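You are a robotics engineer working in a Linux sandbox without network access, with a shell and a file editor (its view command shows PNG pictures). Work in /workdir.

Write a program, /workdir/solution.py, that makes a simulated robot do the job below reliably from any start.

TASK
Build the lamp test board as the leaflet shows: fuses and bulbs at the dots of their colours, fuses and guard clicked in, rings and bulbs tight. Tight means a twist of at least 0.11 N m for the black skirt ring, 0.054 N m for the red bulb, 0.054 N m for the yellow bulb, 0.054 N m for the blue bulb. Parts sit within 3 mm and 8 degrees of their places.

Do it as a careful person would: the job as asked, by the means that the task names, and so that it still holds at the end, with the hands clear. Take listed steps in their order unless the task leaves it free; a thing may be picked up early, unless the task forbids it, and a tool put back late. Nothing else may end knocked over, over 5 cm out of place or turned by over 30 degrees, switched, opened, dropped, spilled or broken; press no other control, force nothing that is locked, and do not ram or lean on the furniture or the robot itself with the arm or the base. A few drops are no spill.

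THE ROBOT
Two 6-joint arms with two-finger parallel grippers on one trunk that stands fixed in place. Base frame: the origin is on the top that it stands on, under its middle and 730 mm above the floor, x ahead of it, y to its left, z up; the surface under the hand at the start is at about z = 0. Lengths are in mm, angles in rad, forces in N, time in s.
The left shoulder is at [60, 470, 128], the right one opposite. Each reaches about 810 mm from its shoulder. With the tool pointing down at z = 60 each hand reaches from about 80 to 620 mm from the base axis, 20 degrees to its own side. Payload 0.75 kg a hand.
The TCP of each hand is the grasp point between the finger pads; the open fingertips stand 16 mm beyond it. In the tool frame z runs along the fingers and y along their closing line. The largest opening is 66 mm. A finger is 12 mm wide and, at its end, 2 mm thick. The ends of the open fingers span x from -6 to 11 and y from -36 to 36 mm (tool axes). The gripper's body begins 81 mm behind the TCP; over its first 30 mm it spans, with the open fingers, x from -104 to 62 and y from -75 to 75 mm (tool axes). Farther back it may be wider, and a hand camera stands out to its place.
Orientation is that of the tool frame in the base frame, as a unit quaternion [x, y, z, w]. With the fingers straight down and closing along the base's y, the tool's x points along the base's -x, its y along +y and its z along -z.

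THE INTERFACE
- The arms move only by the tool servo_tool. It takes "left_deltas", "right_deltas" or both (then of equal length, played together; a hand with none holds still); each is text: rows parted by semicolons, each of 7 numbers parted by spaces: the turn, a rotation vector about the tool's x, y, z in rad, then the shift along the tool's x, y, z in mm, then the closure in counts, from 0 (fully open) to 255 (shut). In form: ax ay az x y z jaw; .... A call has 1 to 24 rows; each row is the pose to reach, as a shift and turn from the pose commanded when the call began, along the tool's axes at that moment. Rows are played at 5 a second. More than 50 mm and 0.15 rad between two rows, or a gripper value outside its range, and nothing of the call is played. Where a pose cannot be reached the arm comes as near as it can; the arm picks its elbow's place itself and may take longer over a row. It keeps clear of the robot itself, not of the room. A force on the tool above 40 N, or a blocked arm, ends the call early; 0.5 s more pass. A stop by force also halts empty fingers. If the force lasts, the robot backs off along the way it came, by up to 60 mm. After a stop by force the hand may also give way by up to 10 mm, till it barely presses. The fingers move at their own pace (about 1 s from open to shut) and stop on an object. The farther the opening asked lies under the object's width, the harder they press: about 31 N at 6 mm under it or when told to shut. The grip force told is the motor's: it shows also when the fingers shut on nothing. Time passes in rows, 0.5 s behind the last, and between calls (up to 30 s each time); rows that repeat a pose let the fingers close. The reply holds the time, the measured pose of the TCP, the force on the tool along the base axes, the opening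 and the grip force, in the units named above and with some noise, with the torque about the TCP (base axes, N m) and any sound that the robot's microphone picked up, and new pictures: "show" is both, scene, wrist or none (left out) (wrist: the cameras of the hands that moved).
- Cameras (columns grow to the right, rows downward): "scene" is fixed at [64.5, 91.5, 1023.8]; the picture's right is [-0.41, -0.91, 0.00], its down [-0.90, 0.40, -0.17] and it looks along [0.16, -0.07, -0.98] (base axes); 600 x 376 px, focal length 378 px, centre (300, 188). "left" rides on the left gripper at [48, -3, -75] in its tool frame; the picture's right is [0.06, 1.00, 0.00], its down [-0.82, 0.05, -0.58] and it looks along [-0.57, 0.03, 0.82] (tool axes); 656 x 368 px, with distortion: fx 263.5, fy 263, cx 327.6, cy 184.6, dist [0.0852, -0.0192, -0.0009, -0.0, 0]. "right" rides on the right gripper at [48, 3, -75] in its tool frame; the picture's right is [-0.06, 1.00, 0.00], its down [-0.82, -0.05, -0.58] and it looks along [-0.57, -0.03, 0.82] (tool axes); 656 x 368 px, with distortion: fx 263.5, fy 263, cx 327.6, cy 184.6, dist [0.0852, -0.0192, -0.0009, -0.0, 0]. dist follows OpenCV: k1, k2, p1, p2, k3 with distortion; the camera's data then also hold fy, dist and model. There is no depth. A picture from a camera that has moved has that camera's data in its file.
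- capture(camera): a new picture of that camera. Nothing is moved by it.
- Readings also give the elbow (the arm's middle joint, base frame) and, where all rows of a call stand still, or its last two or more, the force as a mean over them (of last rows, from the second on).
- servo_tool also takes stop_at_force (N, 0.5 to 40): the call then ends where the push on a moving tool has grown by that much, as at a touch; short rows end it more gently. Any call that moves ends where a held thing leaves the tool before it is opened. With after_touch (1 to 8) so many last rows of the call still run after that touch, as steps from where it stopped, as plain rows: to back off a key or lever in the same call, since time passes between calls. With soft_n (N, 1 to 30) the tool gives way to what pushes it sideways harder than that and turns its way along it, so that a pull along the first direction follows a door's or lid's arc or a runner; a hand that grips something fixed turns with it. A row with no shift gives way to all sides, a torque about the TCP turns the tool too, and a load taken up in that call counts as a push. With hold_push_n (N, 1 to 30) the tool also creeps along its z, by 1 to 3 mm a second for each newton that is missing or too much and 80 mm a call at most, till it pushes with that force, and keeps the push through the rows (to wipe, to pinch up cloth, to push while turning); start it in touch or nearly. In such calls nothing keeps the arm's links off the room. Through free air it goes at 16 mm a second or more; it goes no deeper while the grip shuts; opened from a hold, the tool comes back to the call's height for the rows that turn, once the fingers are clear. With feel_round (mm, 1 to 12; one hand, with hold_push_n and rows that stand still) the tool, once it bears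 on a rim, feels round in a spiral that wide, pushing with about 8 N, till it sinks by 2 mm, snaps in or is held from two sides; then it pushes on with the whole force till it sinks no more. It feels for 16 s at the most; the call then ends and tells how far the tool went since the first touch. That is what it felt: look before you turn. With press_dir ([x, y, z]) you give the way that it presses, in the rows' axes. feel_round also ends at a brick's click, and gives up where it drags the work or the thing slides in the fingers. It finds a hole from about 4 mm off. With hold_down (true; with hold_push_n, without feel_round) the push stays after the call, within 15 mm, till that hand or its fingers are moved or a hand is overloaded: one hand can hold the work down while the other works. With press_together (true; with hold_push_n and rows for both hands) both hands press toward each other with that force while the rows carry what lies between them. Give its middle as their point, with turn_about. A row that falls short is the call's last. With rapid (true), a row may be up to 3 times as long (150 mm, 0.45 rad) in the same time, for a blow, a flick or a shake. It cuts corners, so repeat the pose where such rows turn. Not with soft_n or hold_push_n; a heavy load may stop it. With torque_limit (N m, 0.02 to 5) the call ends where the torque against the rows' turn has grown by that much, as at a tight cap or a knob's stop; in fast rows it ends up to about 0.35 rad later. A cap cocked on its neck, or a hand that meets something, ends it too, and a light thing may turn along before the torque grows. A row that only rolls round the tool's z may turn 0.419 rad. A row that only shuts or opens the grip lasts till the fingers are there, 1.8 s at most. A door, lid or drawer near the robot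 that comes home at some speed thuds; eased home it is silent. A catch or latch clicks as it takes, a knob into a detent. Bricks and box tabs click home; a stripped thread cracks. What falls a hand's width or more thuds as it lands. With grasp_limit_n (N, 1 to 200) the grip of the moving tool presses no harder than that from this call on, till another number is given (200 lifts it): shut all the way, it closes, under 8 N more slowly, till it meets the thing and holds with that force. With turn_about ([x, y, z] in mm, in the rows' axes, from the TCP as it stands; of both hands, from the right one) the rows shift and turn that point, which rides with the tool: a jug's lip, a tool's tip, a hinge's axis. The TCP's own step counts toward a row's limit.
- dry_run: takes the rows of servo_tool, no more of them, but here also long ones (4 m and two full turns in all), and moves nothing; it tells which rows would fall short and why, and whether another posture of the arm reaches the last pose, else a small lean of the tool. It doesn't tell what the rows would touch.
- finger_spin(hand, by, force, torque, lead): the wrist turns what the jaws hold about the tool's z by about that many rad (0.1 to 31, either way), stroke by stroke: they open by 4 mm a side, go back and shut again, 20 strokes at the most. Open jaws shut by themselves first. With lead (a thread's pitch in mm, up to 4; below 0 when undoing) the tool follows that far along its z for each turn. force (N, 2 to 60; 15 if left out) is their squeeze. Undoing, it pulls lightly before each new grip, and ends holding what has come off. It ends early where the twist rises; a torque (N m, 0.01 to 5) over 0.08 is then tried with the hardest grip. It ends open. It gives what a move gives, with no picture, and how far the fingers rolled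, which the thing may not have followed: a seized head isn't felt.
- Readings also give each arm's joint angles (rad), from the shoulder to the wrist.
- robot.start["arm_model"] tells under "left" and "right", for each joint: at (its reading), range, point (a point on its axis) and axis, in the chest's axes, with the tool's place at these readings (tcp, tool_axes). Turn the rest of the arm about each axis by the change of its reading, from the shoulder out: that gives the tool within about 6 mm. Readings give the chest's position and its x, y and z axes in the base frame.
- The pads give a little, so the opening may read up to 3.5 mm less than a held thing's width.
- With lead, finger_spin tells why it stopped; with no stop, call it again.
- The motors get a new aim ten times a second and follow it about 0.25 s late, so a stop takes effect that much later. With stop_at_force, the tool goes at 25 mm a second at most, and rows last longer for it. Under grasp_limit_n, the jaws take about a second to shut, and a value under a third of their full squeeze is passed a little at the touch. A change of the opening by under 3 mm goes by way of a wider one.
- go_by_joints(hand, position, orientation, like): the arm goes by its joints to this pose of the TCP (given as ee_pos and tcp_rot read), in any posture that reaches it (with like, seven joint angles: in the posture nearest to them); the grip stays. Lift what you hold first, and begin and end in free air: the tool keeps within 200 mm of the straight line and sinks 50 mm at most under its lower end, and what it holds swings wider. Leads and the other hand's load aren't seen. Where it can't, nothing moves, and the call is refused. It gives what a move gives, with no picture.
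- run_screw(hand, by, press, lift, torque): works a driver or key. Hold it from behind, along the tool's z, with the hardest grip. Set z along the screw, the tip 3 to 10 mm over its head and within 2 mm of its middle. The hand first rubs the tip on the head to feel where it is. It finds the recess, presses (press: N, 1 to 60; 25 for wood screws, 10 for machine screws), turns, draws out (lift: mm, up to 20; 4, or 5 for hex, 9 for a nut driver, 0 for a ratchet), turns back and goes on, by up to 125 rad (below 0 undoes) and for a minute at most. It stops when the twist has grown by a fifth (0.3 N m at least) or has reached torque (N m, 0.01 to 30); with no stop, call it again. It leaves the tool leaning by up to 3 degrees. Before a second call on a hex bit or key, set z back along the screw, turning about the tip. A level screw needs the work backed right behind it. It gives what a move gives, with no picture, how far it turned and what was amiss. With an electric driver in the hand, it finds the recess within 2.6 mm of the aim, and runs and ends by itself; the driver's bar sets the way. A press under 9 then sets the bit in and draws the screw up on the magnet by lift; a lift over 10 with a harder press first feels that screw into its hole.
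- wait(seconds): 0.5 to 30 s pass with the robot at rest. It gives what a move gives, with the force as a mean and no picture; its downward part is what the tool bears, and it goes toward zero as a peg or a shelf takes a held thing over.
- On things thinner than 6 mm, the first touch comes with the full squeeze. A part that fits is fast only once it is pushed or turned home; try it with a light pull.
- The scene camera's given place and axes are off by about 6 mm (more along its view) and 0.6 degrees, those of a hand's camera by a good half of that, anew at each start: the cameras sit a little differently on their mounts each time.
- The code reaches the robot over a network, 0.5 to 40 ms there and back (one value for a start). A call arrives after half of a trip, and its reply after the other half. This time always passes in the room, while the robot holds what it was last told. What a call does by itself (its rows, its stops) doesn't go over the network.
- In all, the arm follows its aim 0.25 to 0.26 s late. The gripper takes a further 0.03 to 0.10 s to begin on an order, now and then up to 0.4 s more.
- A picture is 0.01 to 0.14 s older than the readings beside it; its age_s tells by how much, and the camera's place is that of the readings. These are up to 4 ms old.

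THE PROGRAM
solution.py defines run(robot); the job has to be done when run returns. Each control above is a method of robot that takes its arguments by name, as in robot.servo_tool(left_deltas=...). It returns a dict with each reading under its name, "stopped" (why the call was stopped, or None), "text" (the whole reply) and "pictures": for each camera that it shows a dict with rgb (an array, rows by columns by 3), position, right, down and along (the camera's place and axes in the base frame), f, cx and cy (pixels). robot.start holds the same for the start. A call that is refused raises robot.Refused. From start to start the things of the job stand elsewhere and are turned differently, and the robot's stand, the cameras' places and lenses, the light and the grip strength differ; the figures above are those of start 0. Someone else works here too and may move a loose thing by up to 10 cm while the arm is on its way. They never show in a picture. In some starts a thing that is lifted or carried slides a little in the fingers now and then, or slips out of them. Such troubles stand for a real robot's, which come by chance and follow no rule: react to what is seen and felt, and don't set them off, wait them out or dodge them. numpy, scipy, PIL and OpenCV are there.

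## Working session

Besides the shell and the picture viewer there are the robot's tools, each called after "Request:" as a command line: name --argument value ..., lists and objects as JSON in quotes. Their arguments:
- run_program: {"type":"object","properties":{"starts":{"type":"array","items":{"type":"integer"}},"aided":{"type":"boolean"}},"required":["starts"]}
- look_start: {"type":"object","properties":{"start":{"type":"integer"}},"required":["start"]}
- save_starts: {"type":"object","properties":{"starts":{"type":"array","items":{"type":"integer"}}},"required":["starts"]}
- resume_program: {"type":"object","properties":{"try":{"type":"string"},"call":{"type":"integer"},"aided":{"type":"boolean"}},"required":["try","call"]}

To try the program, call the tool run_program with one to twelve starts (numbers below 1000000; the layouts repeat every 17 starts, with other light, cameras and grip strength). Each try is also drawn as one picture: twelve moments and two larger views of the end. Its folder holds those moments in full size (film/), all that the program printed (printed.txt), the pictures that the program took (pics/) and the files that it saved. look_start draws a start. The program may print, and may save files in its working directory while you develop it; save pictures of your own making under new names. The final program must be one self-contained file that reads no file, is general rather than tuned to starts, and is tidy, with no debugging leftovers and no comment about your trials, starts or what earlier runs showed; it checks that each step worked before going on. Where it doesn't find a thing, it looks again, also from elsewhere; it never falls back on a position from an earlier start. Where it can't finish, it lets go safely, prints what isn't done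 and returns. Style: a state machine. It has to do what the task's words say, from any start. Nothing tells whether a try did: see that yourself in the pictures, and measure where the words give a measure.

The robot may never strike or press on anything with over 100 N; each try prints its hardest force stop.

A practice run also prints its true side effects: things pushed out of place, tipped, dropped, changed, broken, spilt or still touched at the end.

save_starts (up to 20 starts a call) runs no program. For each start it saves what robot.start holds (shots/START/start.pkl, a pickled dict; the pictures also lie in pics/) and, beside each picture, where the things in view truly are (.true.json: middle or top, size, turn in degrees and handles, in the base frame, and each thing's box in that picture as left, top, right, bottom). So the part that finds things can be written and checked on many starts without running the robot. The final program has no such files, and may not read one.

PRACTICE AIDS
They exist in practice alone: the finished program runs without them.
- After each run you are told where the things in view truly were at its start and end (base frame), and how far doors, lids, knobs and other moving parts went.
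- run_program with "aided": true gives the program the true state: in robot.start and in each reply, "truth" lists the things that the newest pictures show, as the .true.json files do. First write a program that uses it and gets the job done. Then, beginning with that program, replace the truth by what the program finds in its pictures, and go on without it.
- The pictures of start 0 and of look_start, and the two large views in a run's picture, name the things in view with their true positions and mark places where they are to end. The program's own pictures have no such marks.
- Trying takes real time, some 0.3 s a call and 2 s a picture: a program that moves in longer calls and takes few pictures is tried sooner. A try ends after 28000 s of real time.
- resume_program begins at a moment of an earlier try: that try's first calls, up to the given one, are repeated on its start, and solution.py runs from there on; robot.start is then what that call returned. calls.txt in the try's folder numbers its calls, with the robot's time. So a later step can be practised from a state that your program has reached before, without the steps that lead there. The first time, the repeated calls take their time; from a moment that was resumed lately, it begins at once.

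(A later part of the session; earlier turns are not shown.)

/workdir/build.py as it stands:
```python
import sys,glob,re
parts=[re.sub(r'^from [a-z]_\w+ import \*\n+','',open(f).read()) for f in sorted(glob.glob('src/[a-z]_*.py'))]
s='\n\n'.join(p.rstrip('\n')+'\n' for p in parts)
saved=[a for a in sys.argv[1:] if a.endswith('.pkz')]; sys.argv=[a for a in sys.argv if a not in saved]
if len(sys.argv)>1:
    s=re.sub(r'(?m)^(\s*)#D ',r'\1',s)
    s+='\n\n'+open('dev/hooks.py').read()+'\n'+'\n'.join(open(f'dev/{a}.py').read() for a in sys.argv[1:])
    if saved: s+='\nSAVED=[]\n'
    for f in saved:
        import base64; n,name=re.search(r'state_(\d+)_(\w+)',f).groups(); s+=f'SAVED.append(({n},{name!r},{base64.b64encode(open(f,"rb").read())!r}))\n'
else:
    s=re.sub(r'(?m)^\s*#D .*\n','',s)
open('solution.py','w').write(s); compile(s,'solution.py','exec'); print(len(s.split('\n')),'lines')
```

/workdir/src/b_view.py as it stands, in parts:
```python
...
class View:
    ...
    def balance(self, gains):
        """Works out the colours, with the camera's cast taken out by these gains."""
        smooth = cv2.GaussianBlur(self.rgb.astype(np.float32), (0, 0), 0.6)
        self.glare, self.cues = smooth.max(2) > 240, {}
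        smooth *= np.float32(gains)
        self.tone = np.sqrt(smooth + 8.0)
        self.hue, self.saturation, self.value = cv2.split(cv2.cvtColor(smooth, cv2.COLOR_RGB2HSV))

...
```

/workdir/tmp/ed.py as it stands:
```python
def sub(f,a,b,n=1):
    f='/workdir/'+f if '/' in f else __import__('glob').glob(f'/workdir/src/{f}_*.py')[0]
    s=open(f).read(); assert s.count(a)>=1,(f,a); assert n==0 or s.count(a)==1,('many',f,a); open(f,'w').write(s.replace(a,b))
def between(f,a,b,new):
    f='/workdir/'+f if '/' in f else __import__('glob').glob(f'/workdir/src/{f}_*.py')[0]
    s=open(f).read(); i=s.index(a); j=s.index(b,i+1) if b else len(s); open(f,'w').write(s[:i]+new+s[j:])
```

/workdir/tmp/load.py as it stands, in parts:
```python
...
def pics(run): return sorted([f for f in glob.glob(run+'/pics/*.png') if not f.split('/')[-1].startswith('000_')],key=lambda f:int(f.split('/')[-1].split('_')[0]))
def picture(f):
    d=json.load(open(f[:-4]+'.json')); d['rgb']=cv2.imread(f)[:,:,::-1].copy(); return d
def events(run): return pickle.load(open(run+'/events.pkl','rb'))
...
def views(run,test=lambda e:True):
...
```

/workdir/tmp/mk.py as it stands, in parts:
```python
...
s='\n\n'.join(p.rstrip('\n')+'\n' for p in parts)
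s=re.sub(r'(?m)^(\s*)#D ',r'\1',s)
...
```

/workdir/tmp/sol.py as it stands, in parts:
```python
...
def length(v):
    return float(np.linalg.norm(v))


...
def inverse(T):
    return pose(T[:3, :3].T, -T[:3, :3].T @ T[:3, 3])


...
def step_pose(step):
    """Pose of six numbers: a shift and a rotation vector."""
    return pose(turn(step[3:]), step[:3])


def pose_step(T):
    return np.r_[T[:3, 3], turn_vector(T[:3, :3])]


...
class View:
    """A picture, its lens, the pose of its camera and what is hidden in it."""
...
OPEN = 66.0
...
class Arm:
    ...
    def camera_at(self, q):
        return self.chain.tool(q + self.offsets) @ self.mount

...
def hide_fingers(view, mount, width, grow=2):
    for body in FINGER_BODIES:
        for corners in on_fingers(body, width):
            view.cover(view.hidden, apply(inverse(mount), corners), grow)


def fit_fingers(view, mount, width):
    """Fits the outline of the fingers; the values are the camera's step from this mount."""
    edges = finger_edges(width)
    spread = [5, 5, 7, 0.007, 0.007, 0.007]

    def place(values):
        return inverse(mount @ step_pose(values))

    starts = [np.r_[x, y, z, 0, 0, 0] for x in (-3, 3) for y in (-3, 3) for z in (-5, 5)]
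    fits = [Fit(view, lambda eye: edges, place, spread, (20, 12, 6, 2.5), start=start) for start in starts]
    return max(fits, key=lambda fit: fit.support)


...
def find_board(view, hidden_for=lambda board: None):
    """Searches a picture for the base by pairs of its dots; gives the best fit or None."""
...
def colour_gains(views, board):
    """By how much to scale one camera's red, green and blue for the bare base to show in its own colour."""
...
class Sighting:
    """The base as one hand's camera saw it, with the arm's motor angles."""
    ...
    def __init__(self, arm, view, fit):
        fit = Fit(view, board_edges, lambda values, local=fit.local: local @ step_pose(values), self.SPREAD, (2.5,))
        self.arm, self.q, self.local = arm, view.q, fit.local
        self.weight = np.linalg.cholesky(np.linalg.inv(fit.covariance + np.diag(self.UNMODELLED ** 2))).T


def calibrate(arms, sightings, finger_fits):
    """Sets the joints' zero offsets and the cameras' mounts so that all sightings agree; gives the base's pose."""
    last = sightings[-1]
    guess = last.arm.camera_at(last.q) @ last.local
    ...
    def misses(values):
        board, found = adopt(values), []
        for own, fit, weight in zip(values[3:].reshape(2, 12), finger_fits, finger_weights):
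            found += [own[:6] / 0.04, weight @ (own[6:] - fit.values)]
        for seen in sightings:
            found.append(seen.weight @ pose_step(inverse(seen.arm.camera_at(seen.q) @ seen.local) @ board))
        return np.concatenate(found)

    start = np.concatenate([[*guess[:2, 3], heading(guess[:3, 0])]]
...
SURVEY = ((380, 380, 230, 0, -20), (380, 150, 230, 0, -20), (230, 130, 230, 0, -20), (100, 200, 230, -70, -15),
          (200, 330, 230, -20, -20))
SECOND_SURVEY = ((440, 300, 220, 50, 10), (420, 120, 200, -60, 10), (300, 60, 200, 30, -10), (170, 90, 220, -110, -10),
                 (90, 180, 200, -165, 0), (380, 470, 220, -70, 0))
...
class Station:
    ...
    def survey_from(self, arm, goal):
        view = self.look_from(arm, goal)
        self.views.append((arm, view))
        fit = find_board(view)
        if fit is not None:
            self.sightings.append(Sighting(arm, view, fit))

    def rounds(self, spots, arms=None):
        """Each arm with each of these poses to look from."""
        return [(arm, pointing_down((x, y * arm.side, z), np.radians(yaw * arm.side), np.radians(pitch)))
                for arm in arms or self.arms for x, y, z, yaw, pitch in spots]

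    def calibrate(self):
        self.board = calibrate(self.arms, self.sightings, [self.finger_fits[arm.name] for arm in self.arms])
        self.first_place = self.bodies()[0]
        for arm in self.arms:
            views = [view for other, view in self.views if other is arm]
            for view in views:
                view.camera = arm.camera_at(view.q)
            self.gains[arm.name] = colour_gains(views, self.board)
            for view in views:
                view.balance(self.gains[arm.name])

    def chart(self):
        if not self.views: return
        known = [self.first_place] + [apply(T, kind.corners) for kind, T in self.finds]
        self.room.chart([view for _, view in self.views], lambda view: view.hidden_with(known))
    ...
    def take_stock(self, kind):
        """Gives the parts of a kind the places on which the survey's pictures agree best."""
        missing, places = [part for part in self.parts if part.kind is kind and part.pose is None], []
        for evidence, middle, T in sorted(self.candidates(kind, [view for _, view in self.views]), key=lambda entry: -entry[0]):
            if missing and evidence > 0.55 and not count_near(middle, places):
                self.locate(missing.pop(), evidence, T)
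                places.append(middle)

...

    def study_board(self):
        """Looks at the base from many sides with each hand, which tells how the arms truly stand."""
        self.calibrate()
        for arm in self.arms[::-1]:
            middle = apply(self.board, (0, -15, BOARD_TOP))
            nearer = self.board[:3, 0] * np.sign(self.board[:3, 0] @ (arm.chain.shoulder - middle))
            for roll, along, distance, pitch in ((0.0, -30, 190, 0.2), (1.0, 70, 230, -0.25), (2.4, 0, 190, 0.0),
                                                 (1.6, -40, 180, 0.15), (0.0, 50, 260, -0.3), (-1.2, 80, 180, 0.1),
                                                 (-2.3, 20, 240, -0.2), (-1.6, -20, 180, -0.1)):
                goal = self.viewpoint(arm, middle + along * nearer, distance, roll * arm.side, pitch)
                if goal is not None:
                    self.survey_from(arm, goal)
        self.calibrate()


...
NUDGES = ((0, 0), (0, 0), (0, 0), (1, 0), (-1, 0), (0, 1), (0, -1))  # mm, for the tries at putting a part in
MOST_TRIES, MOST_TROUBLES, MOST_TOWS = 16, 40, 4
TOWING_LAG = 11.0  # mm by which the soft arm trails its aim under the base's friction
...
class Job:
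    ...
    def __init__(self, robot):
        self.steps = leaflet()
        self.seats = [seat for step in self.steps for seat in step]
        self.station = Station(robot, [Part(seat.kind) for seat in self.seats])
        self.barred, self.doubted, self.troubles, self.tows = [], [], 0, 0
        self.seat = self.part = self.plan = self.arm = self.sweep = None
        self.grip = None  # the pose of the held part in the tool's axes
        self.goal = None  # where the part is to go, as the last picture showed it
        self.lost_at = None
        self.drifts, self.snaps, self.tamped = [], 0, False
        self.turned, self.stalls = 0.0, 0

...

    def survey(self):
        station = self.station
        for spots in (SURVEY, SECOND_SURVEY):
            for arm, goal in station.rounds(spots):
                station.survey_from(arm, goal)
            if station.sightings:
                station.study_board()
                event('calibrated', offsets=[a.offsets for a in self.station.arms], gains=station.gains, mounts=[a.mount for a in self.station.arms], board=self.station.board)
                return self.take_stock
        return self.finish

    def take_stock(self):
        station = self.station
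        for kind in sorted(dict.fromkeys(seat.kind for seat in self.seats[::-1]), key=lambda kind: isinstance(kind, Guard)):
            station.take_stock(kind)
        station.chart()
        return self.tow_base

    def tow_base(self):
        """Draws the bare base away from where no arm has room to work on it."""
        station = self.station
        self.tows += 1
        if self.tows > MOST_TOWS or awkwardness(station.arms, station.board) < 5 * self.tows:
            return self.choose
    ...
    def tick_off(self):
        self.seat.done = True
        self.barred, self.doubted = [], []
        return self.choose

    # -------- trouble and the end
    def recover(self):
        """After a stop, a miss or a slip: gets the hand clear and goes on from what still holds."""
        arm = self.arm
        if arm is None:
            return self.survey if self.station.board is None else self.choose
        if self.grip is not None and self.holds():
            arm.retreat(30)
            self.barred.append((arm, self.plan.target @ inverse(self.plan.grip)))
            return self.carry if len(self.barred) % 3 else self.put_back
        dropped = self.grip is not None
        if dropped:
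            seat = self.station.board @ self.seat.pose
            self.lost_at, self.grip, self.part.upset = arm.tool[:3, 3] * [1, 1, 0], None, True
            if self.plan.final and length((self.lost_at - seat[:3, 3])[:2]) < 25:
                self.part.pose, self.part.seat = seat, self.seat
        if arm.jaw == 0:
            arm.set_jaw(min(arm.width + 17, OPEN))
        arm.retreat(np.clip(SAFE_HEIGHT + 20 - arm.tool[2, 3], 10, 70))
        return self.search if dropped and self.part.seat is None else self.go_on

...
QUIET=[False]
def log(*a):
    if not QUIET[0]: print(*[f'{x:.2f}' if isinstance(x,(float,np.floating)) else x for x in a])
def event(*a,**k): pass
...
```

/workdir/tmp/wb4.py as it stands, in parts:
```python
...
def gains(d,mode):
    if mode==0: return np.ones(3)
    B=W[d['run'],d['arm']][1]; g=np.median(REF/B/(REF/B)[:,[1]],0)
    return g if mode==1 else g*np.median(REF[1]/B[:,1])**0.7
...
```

```bash
cd /workdir/tmp && cat > e67.py <<'E'
from ed import *
sub('d','for x in (-3, 3) for y in (-3, 3) for z in (-5, 5)]','for x in (-6, 0, 6) for y in (-6, 0, 6) for z in (-19, -11, -4, 4, 13)]')
sub('e','''np.diag(self.UNMODELLED ** 2))).T
''','''np.diag(self.UNMODELLED ** 2))).T

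    def miss(self, board):
        """How far this sighting is from a pose of the base, in standard deviations."""
        return self.weight @ pose_step(inverse(self.arm.camera_at(self.q) @ self.local) @ board)
''')
sub('e','''        for seen in sightings:
            found.append(seen.weight @ pose_step(inverse(seen.arm.camera_at(seen.q) @ seen.local) @ board))
        return np.concatenate(found)
''','''        return np.concatenate(found + [seen.miss(board) for seen in sightings])
''')
sub('h','''    def calibrate(self):
        self.board''','''    def forget_survey(self):
        self.board, self.views, self.sightings = None, [], []
        for arm in self.arms:
            arm.offsets = np.zeros(6)

    def calibrate(self):
        """Works out how the arms truly stand; tells whether the base stood still through all sightings."""
        self.board''')
sub('h','''                view.balance(self.gains[arm.name])

''','''                view.balance(self.gains[arm.name])
        #D log('misses', sorted(round(length(seen.miss(self.board))) for seen in self.sightings)[-3:])
        return sum(length(seen.miss(self.board)) > 12 for seen in self.sightings) < 2

''')
sub('h','''    def study_board(self):
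        """Looks at the base from many sides with each hand, which tells how the arms truly stand."""
        self.calibrate()
''','''    def circle_board(self):
        """Looks at the base from many sides with each hand."""
''')
sub('h','''                    self.survey_from(arm, goal)
        self.calibrate()
''','''                    self.survey_from(arm, goal)
''')
sub('j','MOST_TRIES, MOST_TROUBLES, MOST_TOWS = 16, 40, 4','MOST_TRIES, MOST_TROUBLES, MOST_SURVEYS, MOST_TOWS = 16, 40, 3, 4')
sub('j','''        self.barred, self.doubted, self.troubles, self.tows = [], [], 0, 0
''','''        self.barred, self.doubted = [], []
        self.troubles = self.surveys = self.tows = 0
''')
between('j','    def survey(self):','    def take_stock(self):','''    def survey(self):
        station = self.station
        station.forget_survey()
        self.surveys += 1
        for spots in (SURVEY, SECOND_SURVEY):
            for arm, goal in station.rounds(spots):
                station.survey_from(arm, goal)
            if station.sightings:
                return self.study_base
        return self.finish

    def study_base(self):
        """Calibrates the arms on the base, roughly and then finely. If it was moved meanwhile, the survey is void."""
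        station, last = self.station, self.surveys >= MOST_SURVEYS
        if not station.calibrate() and not last:
            return self.survey
        station.circle_board()
        if not station.calibrate() and not last:
            return self.survey
        #D event('calibrated', offsets=[a.offsets for a in self.station.arms], gains=station.gains, mounts=[a.mount for a in self.station.arms], board=self.station.board)
        return self.take_stock

''')
sub('j','return self.survey if self.station.board is None else self.choose','return self.choose if self.station.finds else self.survey')
E
python3 e67.py && cd .. && grep -n "def balance" -A14 src/b_view.py; grep -n "study_board" -r src dev tmp/sim.py tmp/pl.py; sed -n 1,40p src/b_view.py; cat tmp/sim.py
```

```text
25:    def balance(self, gains):
26-        """Works out the colours, with the camera's cast taken out by these gains."""
27-        smooth = cv2.GaussianBlur(self.rgb.astype(np.float32), (0, 0), 0.6)
28-        self.glare, self.cues = smooth.max(2) > 240, {}
29-        smooth *= np.float32(gains)
30-        self.tone = np.sqrt(smooth + 8.0)
31-        self.hue, self.saturation, self.value = cv2.split(cv2.cvtColor(smooth, cv2.COLOR_RGB2HSV))
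32-
33-    def image_of(self, local):
34-        """Pixels of points given in the camera's axes."""
35-        depth = np.maximum(local[..., 2], 1.0)
36-        x = np.clip(local[..., 0] / depth, -1.7, 1.7)
37-        y = np.clip(local[..., 1] / depth, -1.1, 1.1)
38-        k1, k2, p1, p2, k3 = self.dist
39-        r2 = x * x + y * y
dev/t4.py:50:    S.survey(SURVEY); S.study_board()
from a_geom import *

# ---------------------------------------------------------------- pictures

BRIGHT = np.array([1.0, 1.0, 1.0]) / 3 ** 0.5
ANY = np.zeros(3)


class View:
    """A picture, its lens, the pose of its camera and what is hidden in it."""

    def __init__(self, picture, q=None, gains=1.0):
        self.q = q
        self.rgb = np.asarray(picture["rgb"], np.uint8)
        self.rows, self.columns = self.rgb.shape[:2]
        self.focal = np.array([picture["f"], picture.get("fy", picture["f"])], float)
        self.centre = np.array([picture["cx"], picture["cy"]], float) - 0.5
        self.dist = np.array(picture.get("dist", np.zeros(5)), float)
        axes = np.c_[picture["right"], picture["down"], picture["along"]]
        self.told = pose(Rotation.from_matrix(axes).as_matrix(), picture["position"])
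        self.camera = self.told
        self.hidden = np.zeros((self.rows, self.columns), np.uint8)
        self.balance(gains)

    def balance(self, gains):
        """Works out the colours, with the camera's cast taken out by these gains."""
        smooth = cv2.GaussianBlur(self.rgb.astype(np.float32), (0, 0), 0.6)
        self.glare, self.cues = smooth.max(2) > 240, {}
        smooth *= np.float32(gains)
        self.tone = np.sqrt(smooth + 8.0)
        self.hue, self.saturation, self.value = cv2.split(cv2.cvtColor(smooth, cv2.COLOR_RGB2HSV))

    def image_of(self, local):
        """Pixels of points given in the camera's axes."""
        depth = np.maximum(local[..., 2], 1.0)
        x = np.clip(local[..., 0] / depth, -1.7, 1.7)
        y = np.clip(local[..., 1] / depth, -1.1, 1.1)
        k1, k2, p1, p2, k3 = self.dist
        r2 = x * x + y * y
        scale = 1 + r2 * (k1 + r2 * (k2 + r2 * k3))
# a kinematic stand-in robot to catch code errors offline
import sys,pickle; sys.path[:0]=['.','tmp']
import numpy as np,os
os.makedirs('tmp/w',exist_ok=True)
from load import picture,pics,events,Fake
run='/workdir/runs/008_start4'; P=pics(run); EV=[e for e in events(run) if e['kind']=='view']; F=Fake(run); os.chdir('tmp/w'); sys.path.insert(0,'/workdir')
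import solution as s
class R:
    Refused=KeyError
    def __init__(r):
        r.start=F.start; r.k=0; r.ch={n:s.Chain(r.start['arm_model'][n],r.start['chest position']) for n in('left','right')}
        r.q={n:np.array(r.start[n+'_joint angles'])[s.JOINTS] for n in r.ch}
    def reply(r,show=None):
        if show and r.k<26: e=EV[r.k]; r.q[e['arm']]=e['q']+r.ch[e['arm']].sag(e['q'])
        d=dict(r.start,stopped=None,text='',pictures={})
        for n,q in r.q.items():
            q=q-r.ch[n].sag(q);T=r.ch[n].tool(q); d[n+'_joint angles']=np.insert(q,2,0); d[n+'_ee_pos']=T[:3,3]; d[n+'_tcp_rot']=s.Rotation.from_matrix(T[:3,:3]).as_quat()
        if show: p=picture(P[r.k%len(P)]); r.k+=1; p['rgb']=p['rgb']*(r.k<=26); d['pictures']={'left':p,'right':p}
        return d
    def go_by_joints(r,**k): return r.reply()
    def dry_run(r,**k): return dict(text="")
    def servo_tool(r,show=None,**k):
        for n in r.q:
            if n+'_deltas' in k:
                v=np.array(k[n+'_deltas'].split(';')[-1].split(),float); r.q[n]=r.ch[n].solve(r.ch[n].tool(r.q[n])@s.step_pose(np.r_[v[3:6],v[:3]]))
        return r.reply(show)
s.run(R()); print(open('log.txt').read()[-int(sys.argv[1]):])
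```

```bash
cd /workdir && python3 build.py common t10 && timeout 500 python3 tmp/sim.py 1 | tail -3; grep -E "calibration|misses|-- (survey|study|take_stock|report)" tmp/w/log.txt | cut -c1-100
sed -e 's/if show and r.k<26: e=EV\[r.k\]/if show and r.k<52: e=EV[r.k%26]/; s/P\[r.k%len(P)\]/P[r.k%26]/; s/r.k<=26/r.k<=52/' -e 's/^s.run(R());/S0=s.Sighting.__init__\ndef S1(o,arm,view,fit):\n    S0(o,arm,view,fit)\n    if 15<ROB.k<=26: o.local=s.inverse(view.camera)@s.shift(30,0,0)@view.camera@o.local\ns.Sighting.__init__=S1; s.Job.tow_base=s.Job.report; ROB=R(); s.run(ROB);/' tmp/sim.py > tmp/sim2.py; timeout 300 python3 tmp/sim2.py 1 | tail -3;  grep -E "calibration|misses|-- (survey|study|take_stock|report)" tmp/w/log.txt | cut -c1-100
```

```text
2668 lines
Not done: red fuse, yellow fuse, blue fuse, guard, cream foot at the red dot, cream foot at the yellow dot, cream foot at the blue dot, brass shell at the red dot, brass shell at the yellow dot, brass shell at the blue dot, black ring at the red dot, black ring at the yellow dot, black ring at the blue dot, red bulb at the red dot, yellow bulb at the yellow dot, blue bulb at the blue dot


[0 p0 0s] -- survey
[24 p20 0s] -- study_base
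[24 p20 0s] calibration 5 0.60 2.34 [306.79  65.47  -1.58] [ -1.8  -2.4  16.5  44.8 -53.3  25.   -2.
[24 p20 0s] misses [1, 2, 2]
[57 p52 0s] calibration 21 0.76 2.56 [307.4   66.3   -1.58] [ -5.4  -1.8  14.6  45.8 -49.9  22.9  -2
[57 p52 0s] misses [2, 3, 3]
[57 p52 0s] -- take_stock
[331 p296 0s] -- report
Not done: red fuse, yellow fuse, blue fuse, guard, cream foot at the red dot, cream foot at the yellow dot, cream foot at the blue dot, brass shell at the red dot, brass shell at the yellow dot, brass shell at the blue dot, black ring at the red dot, black ring at the yellow dot, black ring at the blue dot, red bulb at the red dot, yellow bulb at the yellow dot, blue bulb at the blue dot


[0 p0 0s] -- survey
[24 p20 0s] -- study_base
[24 p20 0s] calibration 5 0.60 2.34 [306.79  65.47  -1.58] [ -1.8  -2.4  16.5  44.8 -53.3  25.   -2.
[24 p20 0s] misses [1, 2, 2]
[57 p52 0s] calibration 21 18.95 98.72 [314.57  56.09  -1.61] [ 44.9 -12.1  27.4  51.6 -50.8  60.9  
[57 p52 0s] misses [98, 98, 99]
[57 p52 0s] -- survey
[79 p72 0s] -- study_base
[79 p72 0s] calibration 5 0.60 2.34 [306.79  65.48  -1.58] [ -1.8  -2.5  16.6  44.6 -53.4  25.   -2.
[79 p72 0s] misses [1, 2, 2]
[112 p104 0s] calibration 21 0.76 2.61 [307.39  66.29  -1.58] [ -5.4  -1.8  14.6  45.8 -49.8  22.9  
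[112 p104 0s] misses [2, 2, 3]
[112 p104 0s] -- take_stock
[112 p104 0s] -- report
```

```bash
cd /workdir && cat > tmp/c110.py <<'E'
from load import *
sol.QUIET[0]=True
for run in sorted(glob.glob('runs/0[23][14568]_*')):
    try: E=events(run); nc=[e for e in E if e['kind']=='calibrated'][0]['n']
    except Exception: continue
    V=list(views(run,lambda e:e['n']<=nc)); arms=[next(v.arm for v in V if v.arm.name==n) for n in('left','right')]
    P=pics(run); ff={}; out=''
    for a in arms: a.offsets=np.zeros(6); a.mount=a.told_mount
    S=[]; G={a.name:1.0 for a in arms}; W=[]
    for i,v0 in enumerate(V):
        a=v0.arm; v=View(picture(P[v0.e['pic']-1]),v0.q,G[a.name])
        if i<10:
            f=fit_fingers(v,a.told_mount,OPEN)
            if a.name not in ff or f.support>ff[a.name].support: ff[a.name]=f; a.mount=a.told_mount@step_pose(f.values)
        v.camera=a.camera_at(v.q); hide_fingers(v,a.mount,v0.e['width']); W.append((a,v))
        f=find_board(v)
        if f is not None: S.append(Sighting(a,v,f))
        if i==9 or i==len(V)-1:
            b=calibrate(arms,S,[ff[a.name] for a in arms])
            for a in arms:
                ws=[w for o,w in W if o is a]
                for w in ws: w.camera=a.camera_at(w.q)
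                G[a.name]=colour_gains(ws,b)
            out+=str(sorted(round(length(s.miss(b))) for s in S)[-2:])
    print(run[5:],out,[round(length((pose_step(inverse(a.told_mount)@a.mount)-ff[a.name].values)[:3]),1) for a in arms],flush=True)
E
OMP_NUM_THREADS=1 nohup python3 tmp/c110.py > tmp/c110.txt 2>&1 &
cat src/g_parts.py
```

```text
from f_room import *

# ---------------------------------------------------------------- the parts

LEANING = np.array([6, 6, 6, 0.2, 0.2, 0.3])  # how far a part that does not lie flat may be from a guess
SEATED = np.array([1, 1, 4, 0.03, 0.03, 0.1])  # and one that is in its seat
PAINTS = {"red": unit([1, -0.8, -0.3]), "yellow": unit([0.4, 0.6, -1]), "blue": unit([-1, 0, 1])}
PALER, CREAM = unit([-0.5, 0, 1]), unit([0, 0.5, 1])  # against wood
NEAR_AND_FAR = ((8, 4, 2.5), (20, 8, 4, 2.5))  # pixels within which a fit seeks edges, round by round


def best_of(fits):
    return max(fits, key=lambda fit: fit.score)


def likely(fit, score):
    return fit.score > score and fit.share > 0.5


def lean_cost(pitch):
    return 4 * pitch ** 2 + 0.5 * abs(pitch)


def toppled(axis, degrees, height):
    return shift(0, 0, height) @ pose(turn(axis * np.radians(degrees)))


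class Thread:
    """How a part is screwed on: mm a turn, turns, the twist that is tight, the squeeze for it and the seat's play in rad."""

    def __init__(self, pitch, turns, tight, squeeze, play):
        self.pitch, self.angle, self.squeeze, self.play = pitch, 2 * np.pi * turns, squeeze, play
        self.limit = tight + 0.03

    def advance(self, turned):
        return self.pitch * np.clip(turned, 0, self.angle) / (2 * np.pi)


class Kind:
    """A sort of part: its shape, its looks, how it is gripped and where it belongs. Its z is up once it is fitted."""

    period = np.pi  # it looks the same when turned by this much about z; None if it is round
    rests = ((np.eye(4), 1),)  # how it may lie on the table, and at how many headings to try each
    spills = ()  # the same for the ways it may lie after a fall, from which it must be tipped back
    spread = np.array([5, 5, 1.2, 0.008, 0.008, 0.3])  # how far its pose may be from such a guess
    held_spread = np.array([2, 1, 2, 0.02, 0.06, 0.06])  # the same in the fingers, in the tool's axes
    swings = (-0.24, -0.12, 0.12, 0.24)  # turns by which a fit may be stuck beside the true heading
    floats = False  # whether it is found at any height, as on a rack
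    pitches = (0, 0.15, -0.15, 0.3, -0.3, 0.45, -0.45)  # by which the fingers may lean when they hold it
    rack = 0.0  # how far a wooden rack, which looks like bare table, may reach round where it is found
    sunk = -np.inf  # up to which height its seat hides it
    bore = 0.0  # within which radius it is seen from inside
    askew = ()  # how it may hang in its seat instead of sitting in it
    wiggle = 0.0  # by how much it is turned to and fro to make it drop in
    slack = 3.0  # by how much it may seem too high when it sits
    stances = None  # the ways it may point, if a look from above does not tell
    two_faced = False  # whether its ends look much alike
    thread = None
    clicks = False

    def lies(self, T):
        """Whether the part has toppled in this pose."""
        return bool(self.spills) and tilt(T) > 0.7

    def set_down(self, T, place):
        """The pose, turned like this one, in which the part touches the table with its middle over a place."""
        return shift(*(place - apply(T, self.middle))[:2], -apply(T, self.corners)[:, 2].min()) @ T

    def end_for_end(self, T):
        return T @ toppled(X, 180, 2 * self.waist[2])

    def symmetries(self):
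        """The turns that leave the part as it is."""
        return [spin(angle) for angle in np.arange(0, 6.28, self.period or np.pi / 12)]

    def turned_like(self, T, other):
        """The pose that looks like T and is turned most like the other."""
        on_side = self.two_faced and abs(T[2, 2]) < 0.5
        if on_side and T[:3, 2] @ other[:3, 2] < -0.3:
            T = self.end_for_end(T)
        angle = heading(T[:3, :3].T @ other[:3, 0])
        return T @ spin(angle - wrap(angle, self.period) if self.period and not on_side else angle)

    def grip(self, angle=0.0, pitch=0.0, along=0.0):
        """The part's pose in the tool's axes."""
        return shift(0.5 if self.thread else 2.0, 0, self.depth) @ inverse(pointing_down(self.handle + along * X, angle, pitch))

    def grips(self):
        """The ways to hold the part, each with a cost."""
        return [(lean_cost(pitch), self.grip(angle, pitch))
                for pitch in self.pitches for angle in np.arange(0, self.period or 0.1, np.pi / 12)]

    def end_grips(self):
        """Ways to draw the part out from where the fingers find no room at its middle."""
        return []

    def width_in(self, grip):
        return self.width

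    def opening_for(self, grip):
        return min(self.width_in(grip) + 17, OPEN)

    def outlines(self, view, local, above):
        """Masks of the part's tell-tale patch in a picture, and of a band round it."""
        inner, outer = np.zeros((2, view.rows, view.columns), np.uint8)
        corners = apply(local, np.maximum(self.patch, (-np.inf, -np.inf, above)))
        view.cover(inner, corners, 0)
        view.cover(outer, corners, 2 + int(1000 / length(corners.mean(0))))
        return inner > 0, outer > inner

    def fit(self, view, guess, spread=None, reaches=(8, 4, 2.5), hidden=None, axes=np.eye(3), above=-np.inf):
        """Fits the part near a pose; the fit's score tells from 0 to 1 how well the picture bears it out."""
        def edges_for(eye):
            edges = self.edges(eye)
            return edges[(edges.points[:, 2] > above) | (np.hypot(*edges.points[:, :2].T) < self.bore)]

        pivot = pose(axes, apply(guess, self.middle))
        local, back = inverse(view.camera) @ pivot, inverse(pivot) @ guess
        hidden, spread = view.hidden if hidden is None else hidden, self.spread if spread is None else spread
        fit = Fit(view, edges_for, lambda values: local @ step_pose(values) @ back, spread, reaches, hidden)
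        fit.pose, fit.score = view.camera @ fit.local, 0.0
        if fit.support > 0.3 and abs(fit.values[2]) < 2.5 * spread[2] + 2:
            masks = [mask & (hidden == 0) for mask in self.outlines(view, fit.local, above)]
            fit.score = fit.support * self.likeness(view, fit.pose, masks)
        return fit

    def standing_out(self, cue, masks):
        inner, outer = (cue[mask].sum() / max(mask.sum(), 1) for mask in masks)
        return float(np.clip((inner - 0.5 * outer) / self.contrast, 0, 1))

    def likeness(self, view, T, masks):
        """How well the colours in the part's patch and round it suit the part in this pose, from 0 to 1."""
        return self.standing_out(self.cue_in(view), masks)

    def fit_seated(self, view, guess):
        """Fits the part in its seat, where it may also hang askew."""
        fit = self.fit(view, guess, SEATED, (14, 4, 2.5), above=self.sunk)
        others = [self.fit(view, guess @ askew, SEATED, above=self.sunk) for askew in self.askew]
        return max([fit] + others, key=lambda other: other.support + 0.03 * (other is fit))

    def polish(self, view, fit, hidden, spread=None):
        """The best of the fits that begin turned, nearer and farther than this one."""
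        for starts in ([(angle, 0) for angle in self.swings], [(0, share) for share in (-0.04, 0, 0.04)]):
            middle = apply(fit.pose, self.middle)
            sight = middle - view.camera[:3, 3]
            guesses = [shift(*middle + share * sight * self.floats) @ spin(angle) @ shift(*-middle) @ fit.pose for angle, share in starts]
            fit = best_of([fit] + [self.fit(view, guess, spread, (5, 2.5), hidden) for guess in guesses])
        return fit

    def refit(self, view, guess, hidden, upset=False):
        """Fits the part from near by, where it was seen from afar. It may lean on something or, if upset, have toppled."""
        middle = apply(guess, self.middle)
        first = best_of(self.fit(view, guess, None, reaches, hidden) for reaches in NEAR_AND_FAR)
        best = best_of([self.polish(view, first, hidden)] + self.seek(view, hidden, middle, upset))
        leant = tilt(guess) > 0.15 and not self.lies(guess)
        if best.score < 0.8 or leant:
            first = best_of(self.fit(view, T, LEANING, reaches, hidden) for T in (guess, best.pose) for reaches in NEAR_AND_FAR)
            leaning = self.polish(view, first, hidden, LEANING)
            if leaning.score > best.score + (-0.02 if leant else 0.1):
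                best = leaning
        return self.tell_ends(view, best, hidden) if upset and self.two_faced else best

    def tell_ends(self, view, fit, hidden):
        """The fit, or the same one end for end if the picture bears that out better."""
        return best_of([fit, self.polish(view, self.fit(view, self.end_for_end(fit.pose), hidden=hidden), hidden)])

    def cue_in(self, view):
        if self.name not in view.cues:
            view.cues = {self.name: self.cue(view)}
        return view.cues[self.name]

    def spots(self, view, rest, hidden):
        """Places, with a heading, where a picture shows a patch of the part's colour and size."""
        cell, height, eye = self.half[1] / 4, apply(rest, self.middle)[2], view.camera[:3, 3]
        steps = np.arange(-1.6, 1.6, cell / (eye[2] - height)) * (eye[2] - height)
        places = np.stack(np.meshgrid(eye[0] + steps, eye[1] + steps, [height], indexing="ij"), -1)[:, :, 0]
        pixels = view.project(places)
        shown = view.shows(pixels, hidden).astype(np.float32)
        cue = shown * view.sample(self.cue_in(view).astype(np.float32), pixels)
        steps = np.arange(-1, 1.001, 1 / (self.half[0] // cell + 6)) * (self.half[0] // cell + 6) * cell
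        offsets = np.stack(np.meshgrid(steps, steps, [0], indexing="ij"), -1)[:, :, 0]
        headings, scores = np.arange(0, np.pi, np.pi / 24 if self.half[0] > self.half[1] else np.pi), []
        for angle in headings:
            along, across = np.abs(offsets @ level(angle)), offsets @ level(angle + np.pi / 2)
            radius = np.hypot(np.maximum(along - self.half[0] + self.half[1], 0), across) / self.half[1]
            inner, outer = ((mask / mask.sum()).astype(np.float32) for mask in (radius < 1, abs(radius - 2) < 0.35))
            scores.append(cv2.filter2D(cue, -1, inner) / np.maximum(cv2.filter2D(shown, -1, inner), 0.8)
                          - cv2.filter2D(cue, -1, outer) / np.maximum(cv2.filter2D(shown, -1, outer), 0.1))
        score = np.max(scores, 0)
        peaks = np.argwhere((score > 0.3) & (score == cv2.dilate(score, np.ones((11, 11)))))
        found = []
        for i, j in sorted(peaks, key=lambda peak: -score[tuple(peak)]):
            if len(found) < 8 and all(length(places[i, j] - other) > self.half[0] for other, _ in found):
                found.append((places[i, j], headings[np.argmax([layer[i, j] for layer in scores])]))
        return found

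    def fit_any_way(self, view, rest, place, angle, tries, hidden=None):
        """The best of the fits that begin at several headings."""
        span = self.period if self.period and abs(rest[2, 2]) > 0.99 else 2 * np.pi
        centred = shift(*-apply(rest, self.middle)) @ rest
        reach = np.clip(round(130 * self.half[1] / length(place - view.camera[:3, 3])), 6, 20)
        return best_of(self.fit(view, shift(*place) @ spin(angle + span * k / tries) @ centred, None, (reach, 4, 2.5), hidden)
                       for k in range(tries))

    def first_fits(self, view, hidden, rests, near=None):
        return [self.fit_any_way(view, rest, place, angle, tries, hidden) for rest, tries in rests
                for place, angle in self.spots(view, rest, hidden) if near is None or length((place - near)[:2]) < 30]

    def seek(self, view, hidden, near=None, upset=False):
        """Fits of all that looks like this part in a picture, or near a place in it."""
        fits = self.first_fits(view, hidden, self.rests + self.spills * upset, near)
        return [fit for fit in (self.polish(view, fit, hidden) for fit in fits if likely(fit, 0.4)) if likely(fit, 0.5)]

    def seek_fallen(self, view, hidden, upset):
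        """The same for a part that may also lie on the base or lean on something."""
        rests = [(raised(rest, height), tries) for rest, tries in self.rests + self.spills * upset for height in (0, BOARD_TOP + 1)]
        fits = sorted((fit for fit in self.first_fits(view, hidden, rests) if likely(fit, 0.3)), key=lambda fit: -fit.score)
        return [fit for fit in (self.refit(view, fit.pose, hidden, upset) for fit in fits[:4]) if likely(fit, 0.5)]


class Fuse(Kind):
    middle, half, contrast = 0 * Z, (7, 7), 0.65
    corners = lathe((5.1, -19), (5.1, 19))[:, ::-1]
    patch = lathe((4.6, -9), (4.6, 9))[:, ::-1]
    rests = ((shift(0, 0, 11), 10),)
    spread = np.array([5, 5, 5, 0.012, 0.012, 0.3])
    held_spread = np.array([2, 1, 1.5, 0.02, 0.02, 0.06])
    handle, depth, width = 0 * Z, 12.0, 10.0
    seat_height, entry, clicks = 31.0, 5.0, True
    end_play = 1.0
    rack, floats = 65.0, True

    def __init__(self, colour):
        self.colour, self.name = colour, f"{colour} fuse"

    def symmetries(self):
        return [pose(turn(X * roll)) @ flip for roll in (0, 0.12, -0.12) for flip in super().symmetries()]

    def grips(self):
        return [(lean_cost(pitch), self.grip(0, pitch)) for pitch in self.pitches]

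    def end_grips(self):
        by_one_end = [(0.8 + lean_cost(pitch), self.grip(0, pitch, 18.5)) for pitch in self.pitches[:3]]
        return by_one_end + [(0.4 + lean_cost(pitch) + abs(aside) / 10, shift(aside, 0, 0) @ self.grip(np.pi / 2, pitch))
                             for pitch in self.pitches[:5] for aside in (0, -2, 4)]

    def width_in(self, grip):
        return 38.0 if abs(grip[1, 0]) > 0.7 else self.width

    def cue(self, view):
        return view.painted(self.colour)

    def edges(self, eye):
        paint = PAINTS[self.colour]
        edges = [flanks(eye, -8.5 * X, 8.5 * X, 4.85, paint, 1.2)]
        for end in (-1, 1):
            band, cap = (circle(end * x * X, radius, count=24, axes=(Y, Z)) for x, radius in ((9.3, 4.85), (18.85, 4.9)))
            band = band[facing(band, eye, 0.2)]
            edges += [Edges(band.points, band.along, -end * X, paint), cap[facing(cap, eye, 0.2) | (eye[0] * end > 25)],
                      flanks(eye, end * 10 * X, end * 18 * X, 4.97, ANY, 1.5, 0.35)]
        return joined(edges)


class Guard(Kind):
    name = "clear guard"
    middle, half, contrast = 11 * Z, (77, 14), 0.5
    corners = patch = np.vstack([box(x, 13, 0, 21.5) for x in (77, 46, 15)])
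    handle, depth, width = 14 * Z, 8.0, 26.0
    seat_height, entry, clicks = 18.5, 15.0, True
    end_play = 3.0

    def grips(self):
        return [(lean_cost(pitch) + abs(along) / 40, self.grip(0, pitch, along))
                for pitch in self.pitches for along in (0, 20, -20, 40, -40)]

    def cue(self, view):
        warmth = (view.tone[..., 1] ** 2 - view.tone[..., 2] ** 2) / (view.value + 10)
        wooden = (view.wooden() & (view.hidden == 0)).astype(np.float32)
        usual = cv2.blur(warmth * wooden, (161, 161)) / (cv2.blur(wooden, (161, 161)) + 1e-3)
        return (cv2.blur(warmth, (3, 3)) < 0.75 * usual) & (view.saturation > 0.17) & (np.abs(view.hue - 20) < 20)

    def edges(self, eye):
        return box_rim(eye, (-77, -13, 0), (77, 13, 20.7), unit([-0.2, -0.6, 1]), 2.0, 0.4)


class Foot(Kind):
    name = "cream foot"
    middle, half, contrast = 10 * Z, (22, 22), 0.65
    corners = patch = np.vstack([box(29, 20, 0, 7.5), lathe((17.8, 23.8))])
    rests = ((np.eye(4), 8),)
    spills = ((toppled(X, 180, 23.8), 8), (toppled(X, 98, 20.9), 12), (toppled(Y, 124.5, 28.1), 12))
    handle, waist, depth, width = 17 * Z, 4 * Z, 10.0, 35.5
    seat_height, entry = 19.0, 7.0

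    def cue(self, view):
        return (view.saturation < 0.38) & (view.value > 80) & ((np.abs(view.hue - 50) < 26) | view.glare)

    def edges(self, eye):
        plate = joined([box_rim(eye, (-28.87, -19.83, 0), (28.87, 19.83, 7.5), CREAM)]
                       + [circle((x, 0, 7.5 * (eye[2] > 0)), 2.6, -BRIGHT, 14) for x in (-23.45, 23.45) if abs(eye[2] - 4) > 30])
        outer, inner = circle(Z * 23.5, 17.2, ANY, 48, 0.6), circle(Z * 23.3, 15.7, -BRIGHT, 48)
        if eye[2] > 45:
            collar = joined([outer, inner[facing(inner, eye)]])
        else:
            collar = joined([outer[facing(outer, eye)], flanks(eye, 9 * Z, 23 * Z, 17.6, CREAM)])
            at_plate = collar.points + (eye - collar.points) * (collar.points[:, 2:] - 4) / np.maximum((collar.points - eye)[:, 2:], 1)
            collar = collar[np.any(np.abs(at_plate[:, :2]) > (31, 22), axis=1)]
        return joined([beside(plate, eye, 19, 0, 24), collar[np.abs(collar.points[:, 0]) > 6.5]])


class Shell(Kind):
    name = "brass shell"
    middle, half, contrast = 16 * Z, (14, 14), 0.6
    patch = lathe((14.2, 0), (14.2, 25))
    corners = np.vstack([patch, box(3, 17.7, 10, 15)])
    rests = ((np.eye(4), 6),)
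    spills, two_faced = ((toppled(X, 180, 25), 6), (toppled(Y, 90, 14.5), 16)), True
    handle, waist, depth, width = 21 * Z, 12.5 * Z, 12.0, 28.5
    seat_height, entry, sunk = 27.0, 16.0, 17.0
    bore, wiggle, slack = 13.2, 0.08, 2.4
    askew = tuple(shift(0, 0, 13.7) @ pose(turn(X * angle)) @ shift(0, 0, -12) for angle in (0.12, -0.12))

    def grips(self):
        """Best between the lugs, with one of them in sight."""
        return [(cost + 2 * (abs(grip[1, 1]) - 0.55) ** 2 + (abs(grip[1, 1]) > 0.8), grip) for cost, grip in super().grips()]

    def polish(self, view, fit, hidden, spread=None):
        """Turns the fit so that the lugs lie where the picture is more golden than beside them, or rolls it on its side."""
        if abs(fit.pose[2, 2]) < 0.5:
            return best_of(self.fit(view, fit.pose @ spin(angle), spread, (5, 2.5), hidden) for angle in np.linspace(-0.75, 0.75, 9))
        band = joined([circle(self.waist + np.copysign(2.5, fit.pose[2, 2]) * Z, radius, count=120) for radius in (15.5, 16.2, 16.9)])
        points = beside(band, inverse(fit.local)[:3, 3], 14.8, 0, 25).points
        pixels = view.image_of(apply(fit.local, points))
        colours = view.sample(view.rgb, pixels).astype(float)
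        gold = colours @ (-0.5, 1, -0.5) / (colours[:, 0] + 20)
        angles = np.radians(np.arange(-90, 90, 3))
        apart = np.abs(wrap(np.arctan2(-points[:, 0], points[:, 1]) - angles[:, None], np.pi))
        on, off = (mask & view.shows(pixels, hidden) for mask in (apart < 0.15, np.abs(apart - 0.35) < 0.12))
        rise = on @ gold / np.maximum(on.sum(1), 1) - off @ gold / np.maximum(off.sum(1), 1)
        angle = angles[np.argmax(rise * np.sqrt(np.minimum(on.sum(1), off.sum(1)).clip(0, 20)))]
        return self.fit(view, fit.pose @ spin(angle), spread, (4, 2.5), hidden)

    def tell_ends(self, view, fit, hidden):
        """The closed end is evenly shaded, and the mouth is not."""
        slant = unit(inverse(fit.local)[:3, 3] - self.waist)[2]
        disc = joined([circle(25 * (slant > 0) * Z, radius, count=4 * radius) for radius in (3, 6, 8, 10)]).points
        shades = view.sample(cv2.blur(view.rgb[..., 1].astype(np.float32), (3, 3)), view.image_of(apply(fit.local, disc)))
        slopes = np.c_[disc[:, :2], np.ones(len(disc))]
        even = np.std(shades - slopes @ np.linalg.lstsq(slopes, shades, rcond=None)[0]) < 0.07 * shades.mean()
        if abs(slant) > 0.35 and even == (slant > 0):
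            fit.pose = self.end_for_end(fit.pose)
        return fit

    def likeness(self, view, T, masks):
        """On its head it may mirror a lamp. On its side it has a bright streak, which pale wood has not."""
        if tilt(T) > 2.5:
            return self.standing_out(self.cue_in(view) | (view.value > 200), masks)
        sheen = 1.0
        if self.lies(T) and masks[0].any():
            usual, bright = np.percentile(cv2.blur(view.rgb[..., 1], (3, 3))[masks[0]], (50, 92))
            sheen = min((bright - usual) / (0.27 * usual + 1), 1)
        return sheen * super().likeness(view, T, masks)

    def cue(self, view):
        golden = (np.abs(view.hue - 47) < 17) & ((view.saturation > 0.35) | view.glare)
        return golden | ((np.abs(view.hue - 30) < 14) & (view.saturation > 0.73))

    def edges(self, eye):
        foot, lip = circle(Z * 0.8, 14.3, ANY, 40, 0.6), circle(Z * 24.6, 14.0, ANY, 40, 0.6)
        lugs = joined([box_rim(eye, (-2.9, low, 10), (2.9, high, 15), ANY, 1.0, 1.0)
                       for low, high in ((14, 17.7), (-17.7, -14))])
        if eye[2] > 45:
            floor = circle(Z * 2.3, 13.15, ANY, 48)
            at_rim = floor.points + (eye - floor.points) * 22.6 / (eye[2] - 2.3)
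            ends = [circle(Z * 24.9, radius, ANY, 48, 0.8) for radius in (13.25, 13.55)] + [floor[np.hypot(*at_rim[:, :2].T) < 12.2]]
        else:
            ends = [lip[facing(lip, eye, 0.1)]] + [circle(0 * Z, 13.5, ANY, 64, 0.8)] * bool(eye[2] < -20)
        return joined(ends + [flanks(eye, 2 * Z, 24 * Z, 14.2, weight=0.6), foot[facing(foot, eye, 0.1)], beside(lugs, eye, 14.8, 0, 25)])


class Ring(Kind):
    name, period = "black ring", None
    middle, half, contrast = 16 * Z, (20, 20), 0.5
    corners = patch = lathe((22, 0), (21.2, 27))
    spills, two_faced = ((toppled(X, 180, 27.5), 1), (toppled(Y, 93, 22), 16)), True
    handle, waist, depth, width = 19 * Z, 14 * Z, 9.0, 42.5
    seat_height, entry = 33.0, 10.0
    thread = Thread(pitch=2.0, turns=2.0, tight=0.11, squeeze=18.0, play=0.0)

    def cue(self, view):
        return (view.saturation * view.value < 32) & (view.value < 135)

    def edges(self, eye):
        height, radius, bore, other_end = (27.2, 20.9, 16.8, (2.5 * Z, 21.9)) if eye[2] > 14 else (0.3, 21.7, 19.2, (26 * Z, 21.1))
        far, near = (circle(height * Z, radius, change, 64) for change in (-unit([1, 0.2, -0.3]), ANY))
        face, foot = [far[~facing(far, eye)], circle(height * Z, bore, ANY, 48)], circle(*other_end, -BRIGHT, 48)
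        return joined([near[facing(near, eye)], flanks(eye, 2 * Z, 26 * Z, 21.3, -BRIGHT, weight=0.6), foot[facing(foot, eye, 0.1)]]
                      + (face if abs(eye[2] - 14) > 25 else []))


class Bulb(Kind):
    period = None
    middle, half, contrast = 50.5 * Z, (20, 20), 0.75
    patch = lathe(*((22.3 * np.cos(angle), 50.5 + 22.3 * np.sin(angle)) for angle in np.linspace(-1.3, 1.3, 7)))
    corners = np.vstack([patch, lathe((8, 0), (13.3, 6))])
    rests = ((shift(0, 0, 3), 1), (toppled(Y, 78, 12), 12))
    spread = np.array([5, 5, 4, 0.02, 0.02, 0.3])
    handle, depth, width = middle, 8.0, 44.0
    pitches = Kind.pitches + (0.6, -0.6, 0.75, -0.75)
    seat_height, entry, sunk = 35.5, 11.0, 27.0
    rack, floats = 75.0, True
    stances = np.array([turn(level(2.4 * k) * (k ** 0.5 / 60 + k / 3500)) for k in range(4000)])  # from upright to lying
    thread = Thread(pitch=3.6, turns=1.5, tight=0.054, squeeze=12.0, play=0.16)

    def __init__(self, colour):
        self.colour, self.name = colour, f"{colour} bulb"

    def cue(self, view):
        return view.painted(self.colour)

    def edges(self, eye):
        paint = PAINTS[self.colour]
        ball, hem = ball_rim(eye, self.middle, 22.15, paint, 64), circle(Z * 30, 13.7, count=48)
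        hem = hem[facing(hem, eye, 0.15)]
        neck = joined([Edges(hem.points, hem.along, Z, paint), flanks(eye, 23 * Z, 29 * Z, 13.2, PALER, 1.0),
                       flanks(eye, 7 * Z, 21 * Z, 12.6, ANY, 2.0, 0.4)])
        sight = unit(eye - neck.points)
        clear = np.linalg.norm(np.cross(self.middle - neck.points, sight), axis=1) > 23.2
        return joined([ball[ball.points[:, 2] > 41], neck[clear | (eye[2] < 30)]])

    def turned_like(self, T, other):
        """A bulb that has stayed in its place keeps its axis, unless it lies with its neck in plain view."""
        step = apply(T, self.middle) - apply(other, self.middle)
        if length(step) > 12 or tilt(T) > 0.8 and tilt(inverse(T) @ other) < 0.4:
            return super().turned_like(T, other)
        return shift(*step) @ other

    def votes(self, view, middle):
        """For each stance, how well a picture shows the paint's hem and the flanks of the white collar below it."""
        eye, axes = view.camera[:3, 3] - middle, self.stances[:, None, :, 2]
        aside = unit(np.cross(axes, eye))

        def vote(points, inward, change):
            inner, outer = (view.project(middle + points + side * inward) for side in (1.1, -1.1))
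            step = np.maximum((view.sample(view.tone, inner) - view.sample(view.tone, outer)) @ change, 0)
            clear = np.clip(np.linalg.norm(np.cross(points, unit(eye - points)), axis=2) - 22.7, 0, 1) * view.shows(outer)
            return (clear * (step / (step + 1.5) - 0.3)).mean(1) / np.maximum(clear.mean(1), 0.7)

        arc, heights = np.linspace(-1.2, 1.2, 13)[:, None], np.linspace(-31, -21.5, 7)[:, None]
        outward = np.cos(arc) * np.cross(aside, axes) + np.sin(arc) * aside
        return (2 * vote(13.7 * outward - 20.5 * axes, unit(axes - outward), PAINTS[self.colour])
                + sum(vote(side * 13.1 * aside + heights * axes, -side * aside, PALER) for side in (-1, 1)))

    def standing(self, middle, votes, axis):
        """The pose with the most votes near this axis that keeps the neck above the table. Nearly upright counts as upright."""
        axes = self.stances[:, :, 2]
        buried = middle[2] - self.middle[2] * axes[:, 2] < -12
        stance = self.stances[np.argmax(votes - 0.5 * np.linalg.norm(axes - axis, axis=1) - 10 * buried)]
        return pose(stance if tilt(stance) > 0.07 else np.eye(3), middle) @ shift(*-self.middle)
```

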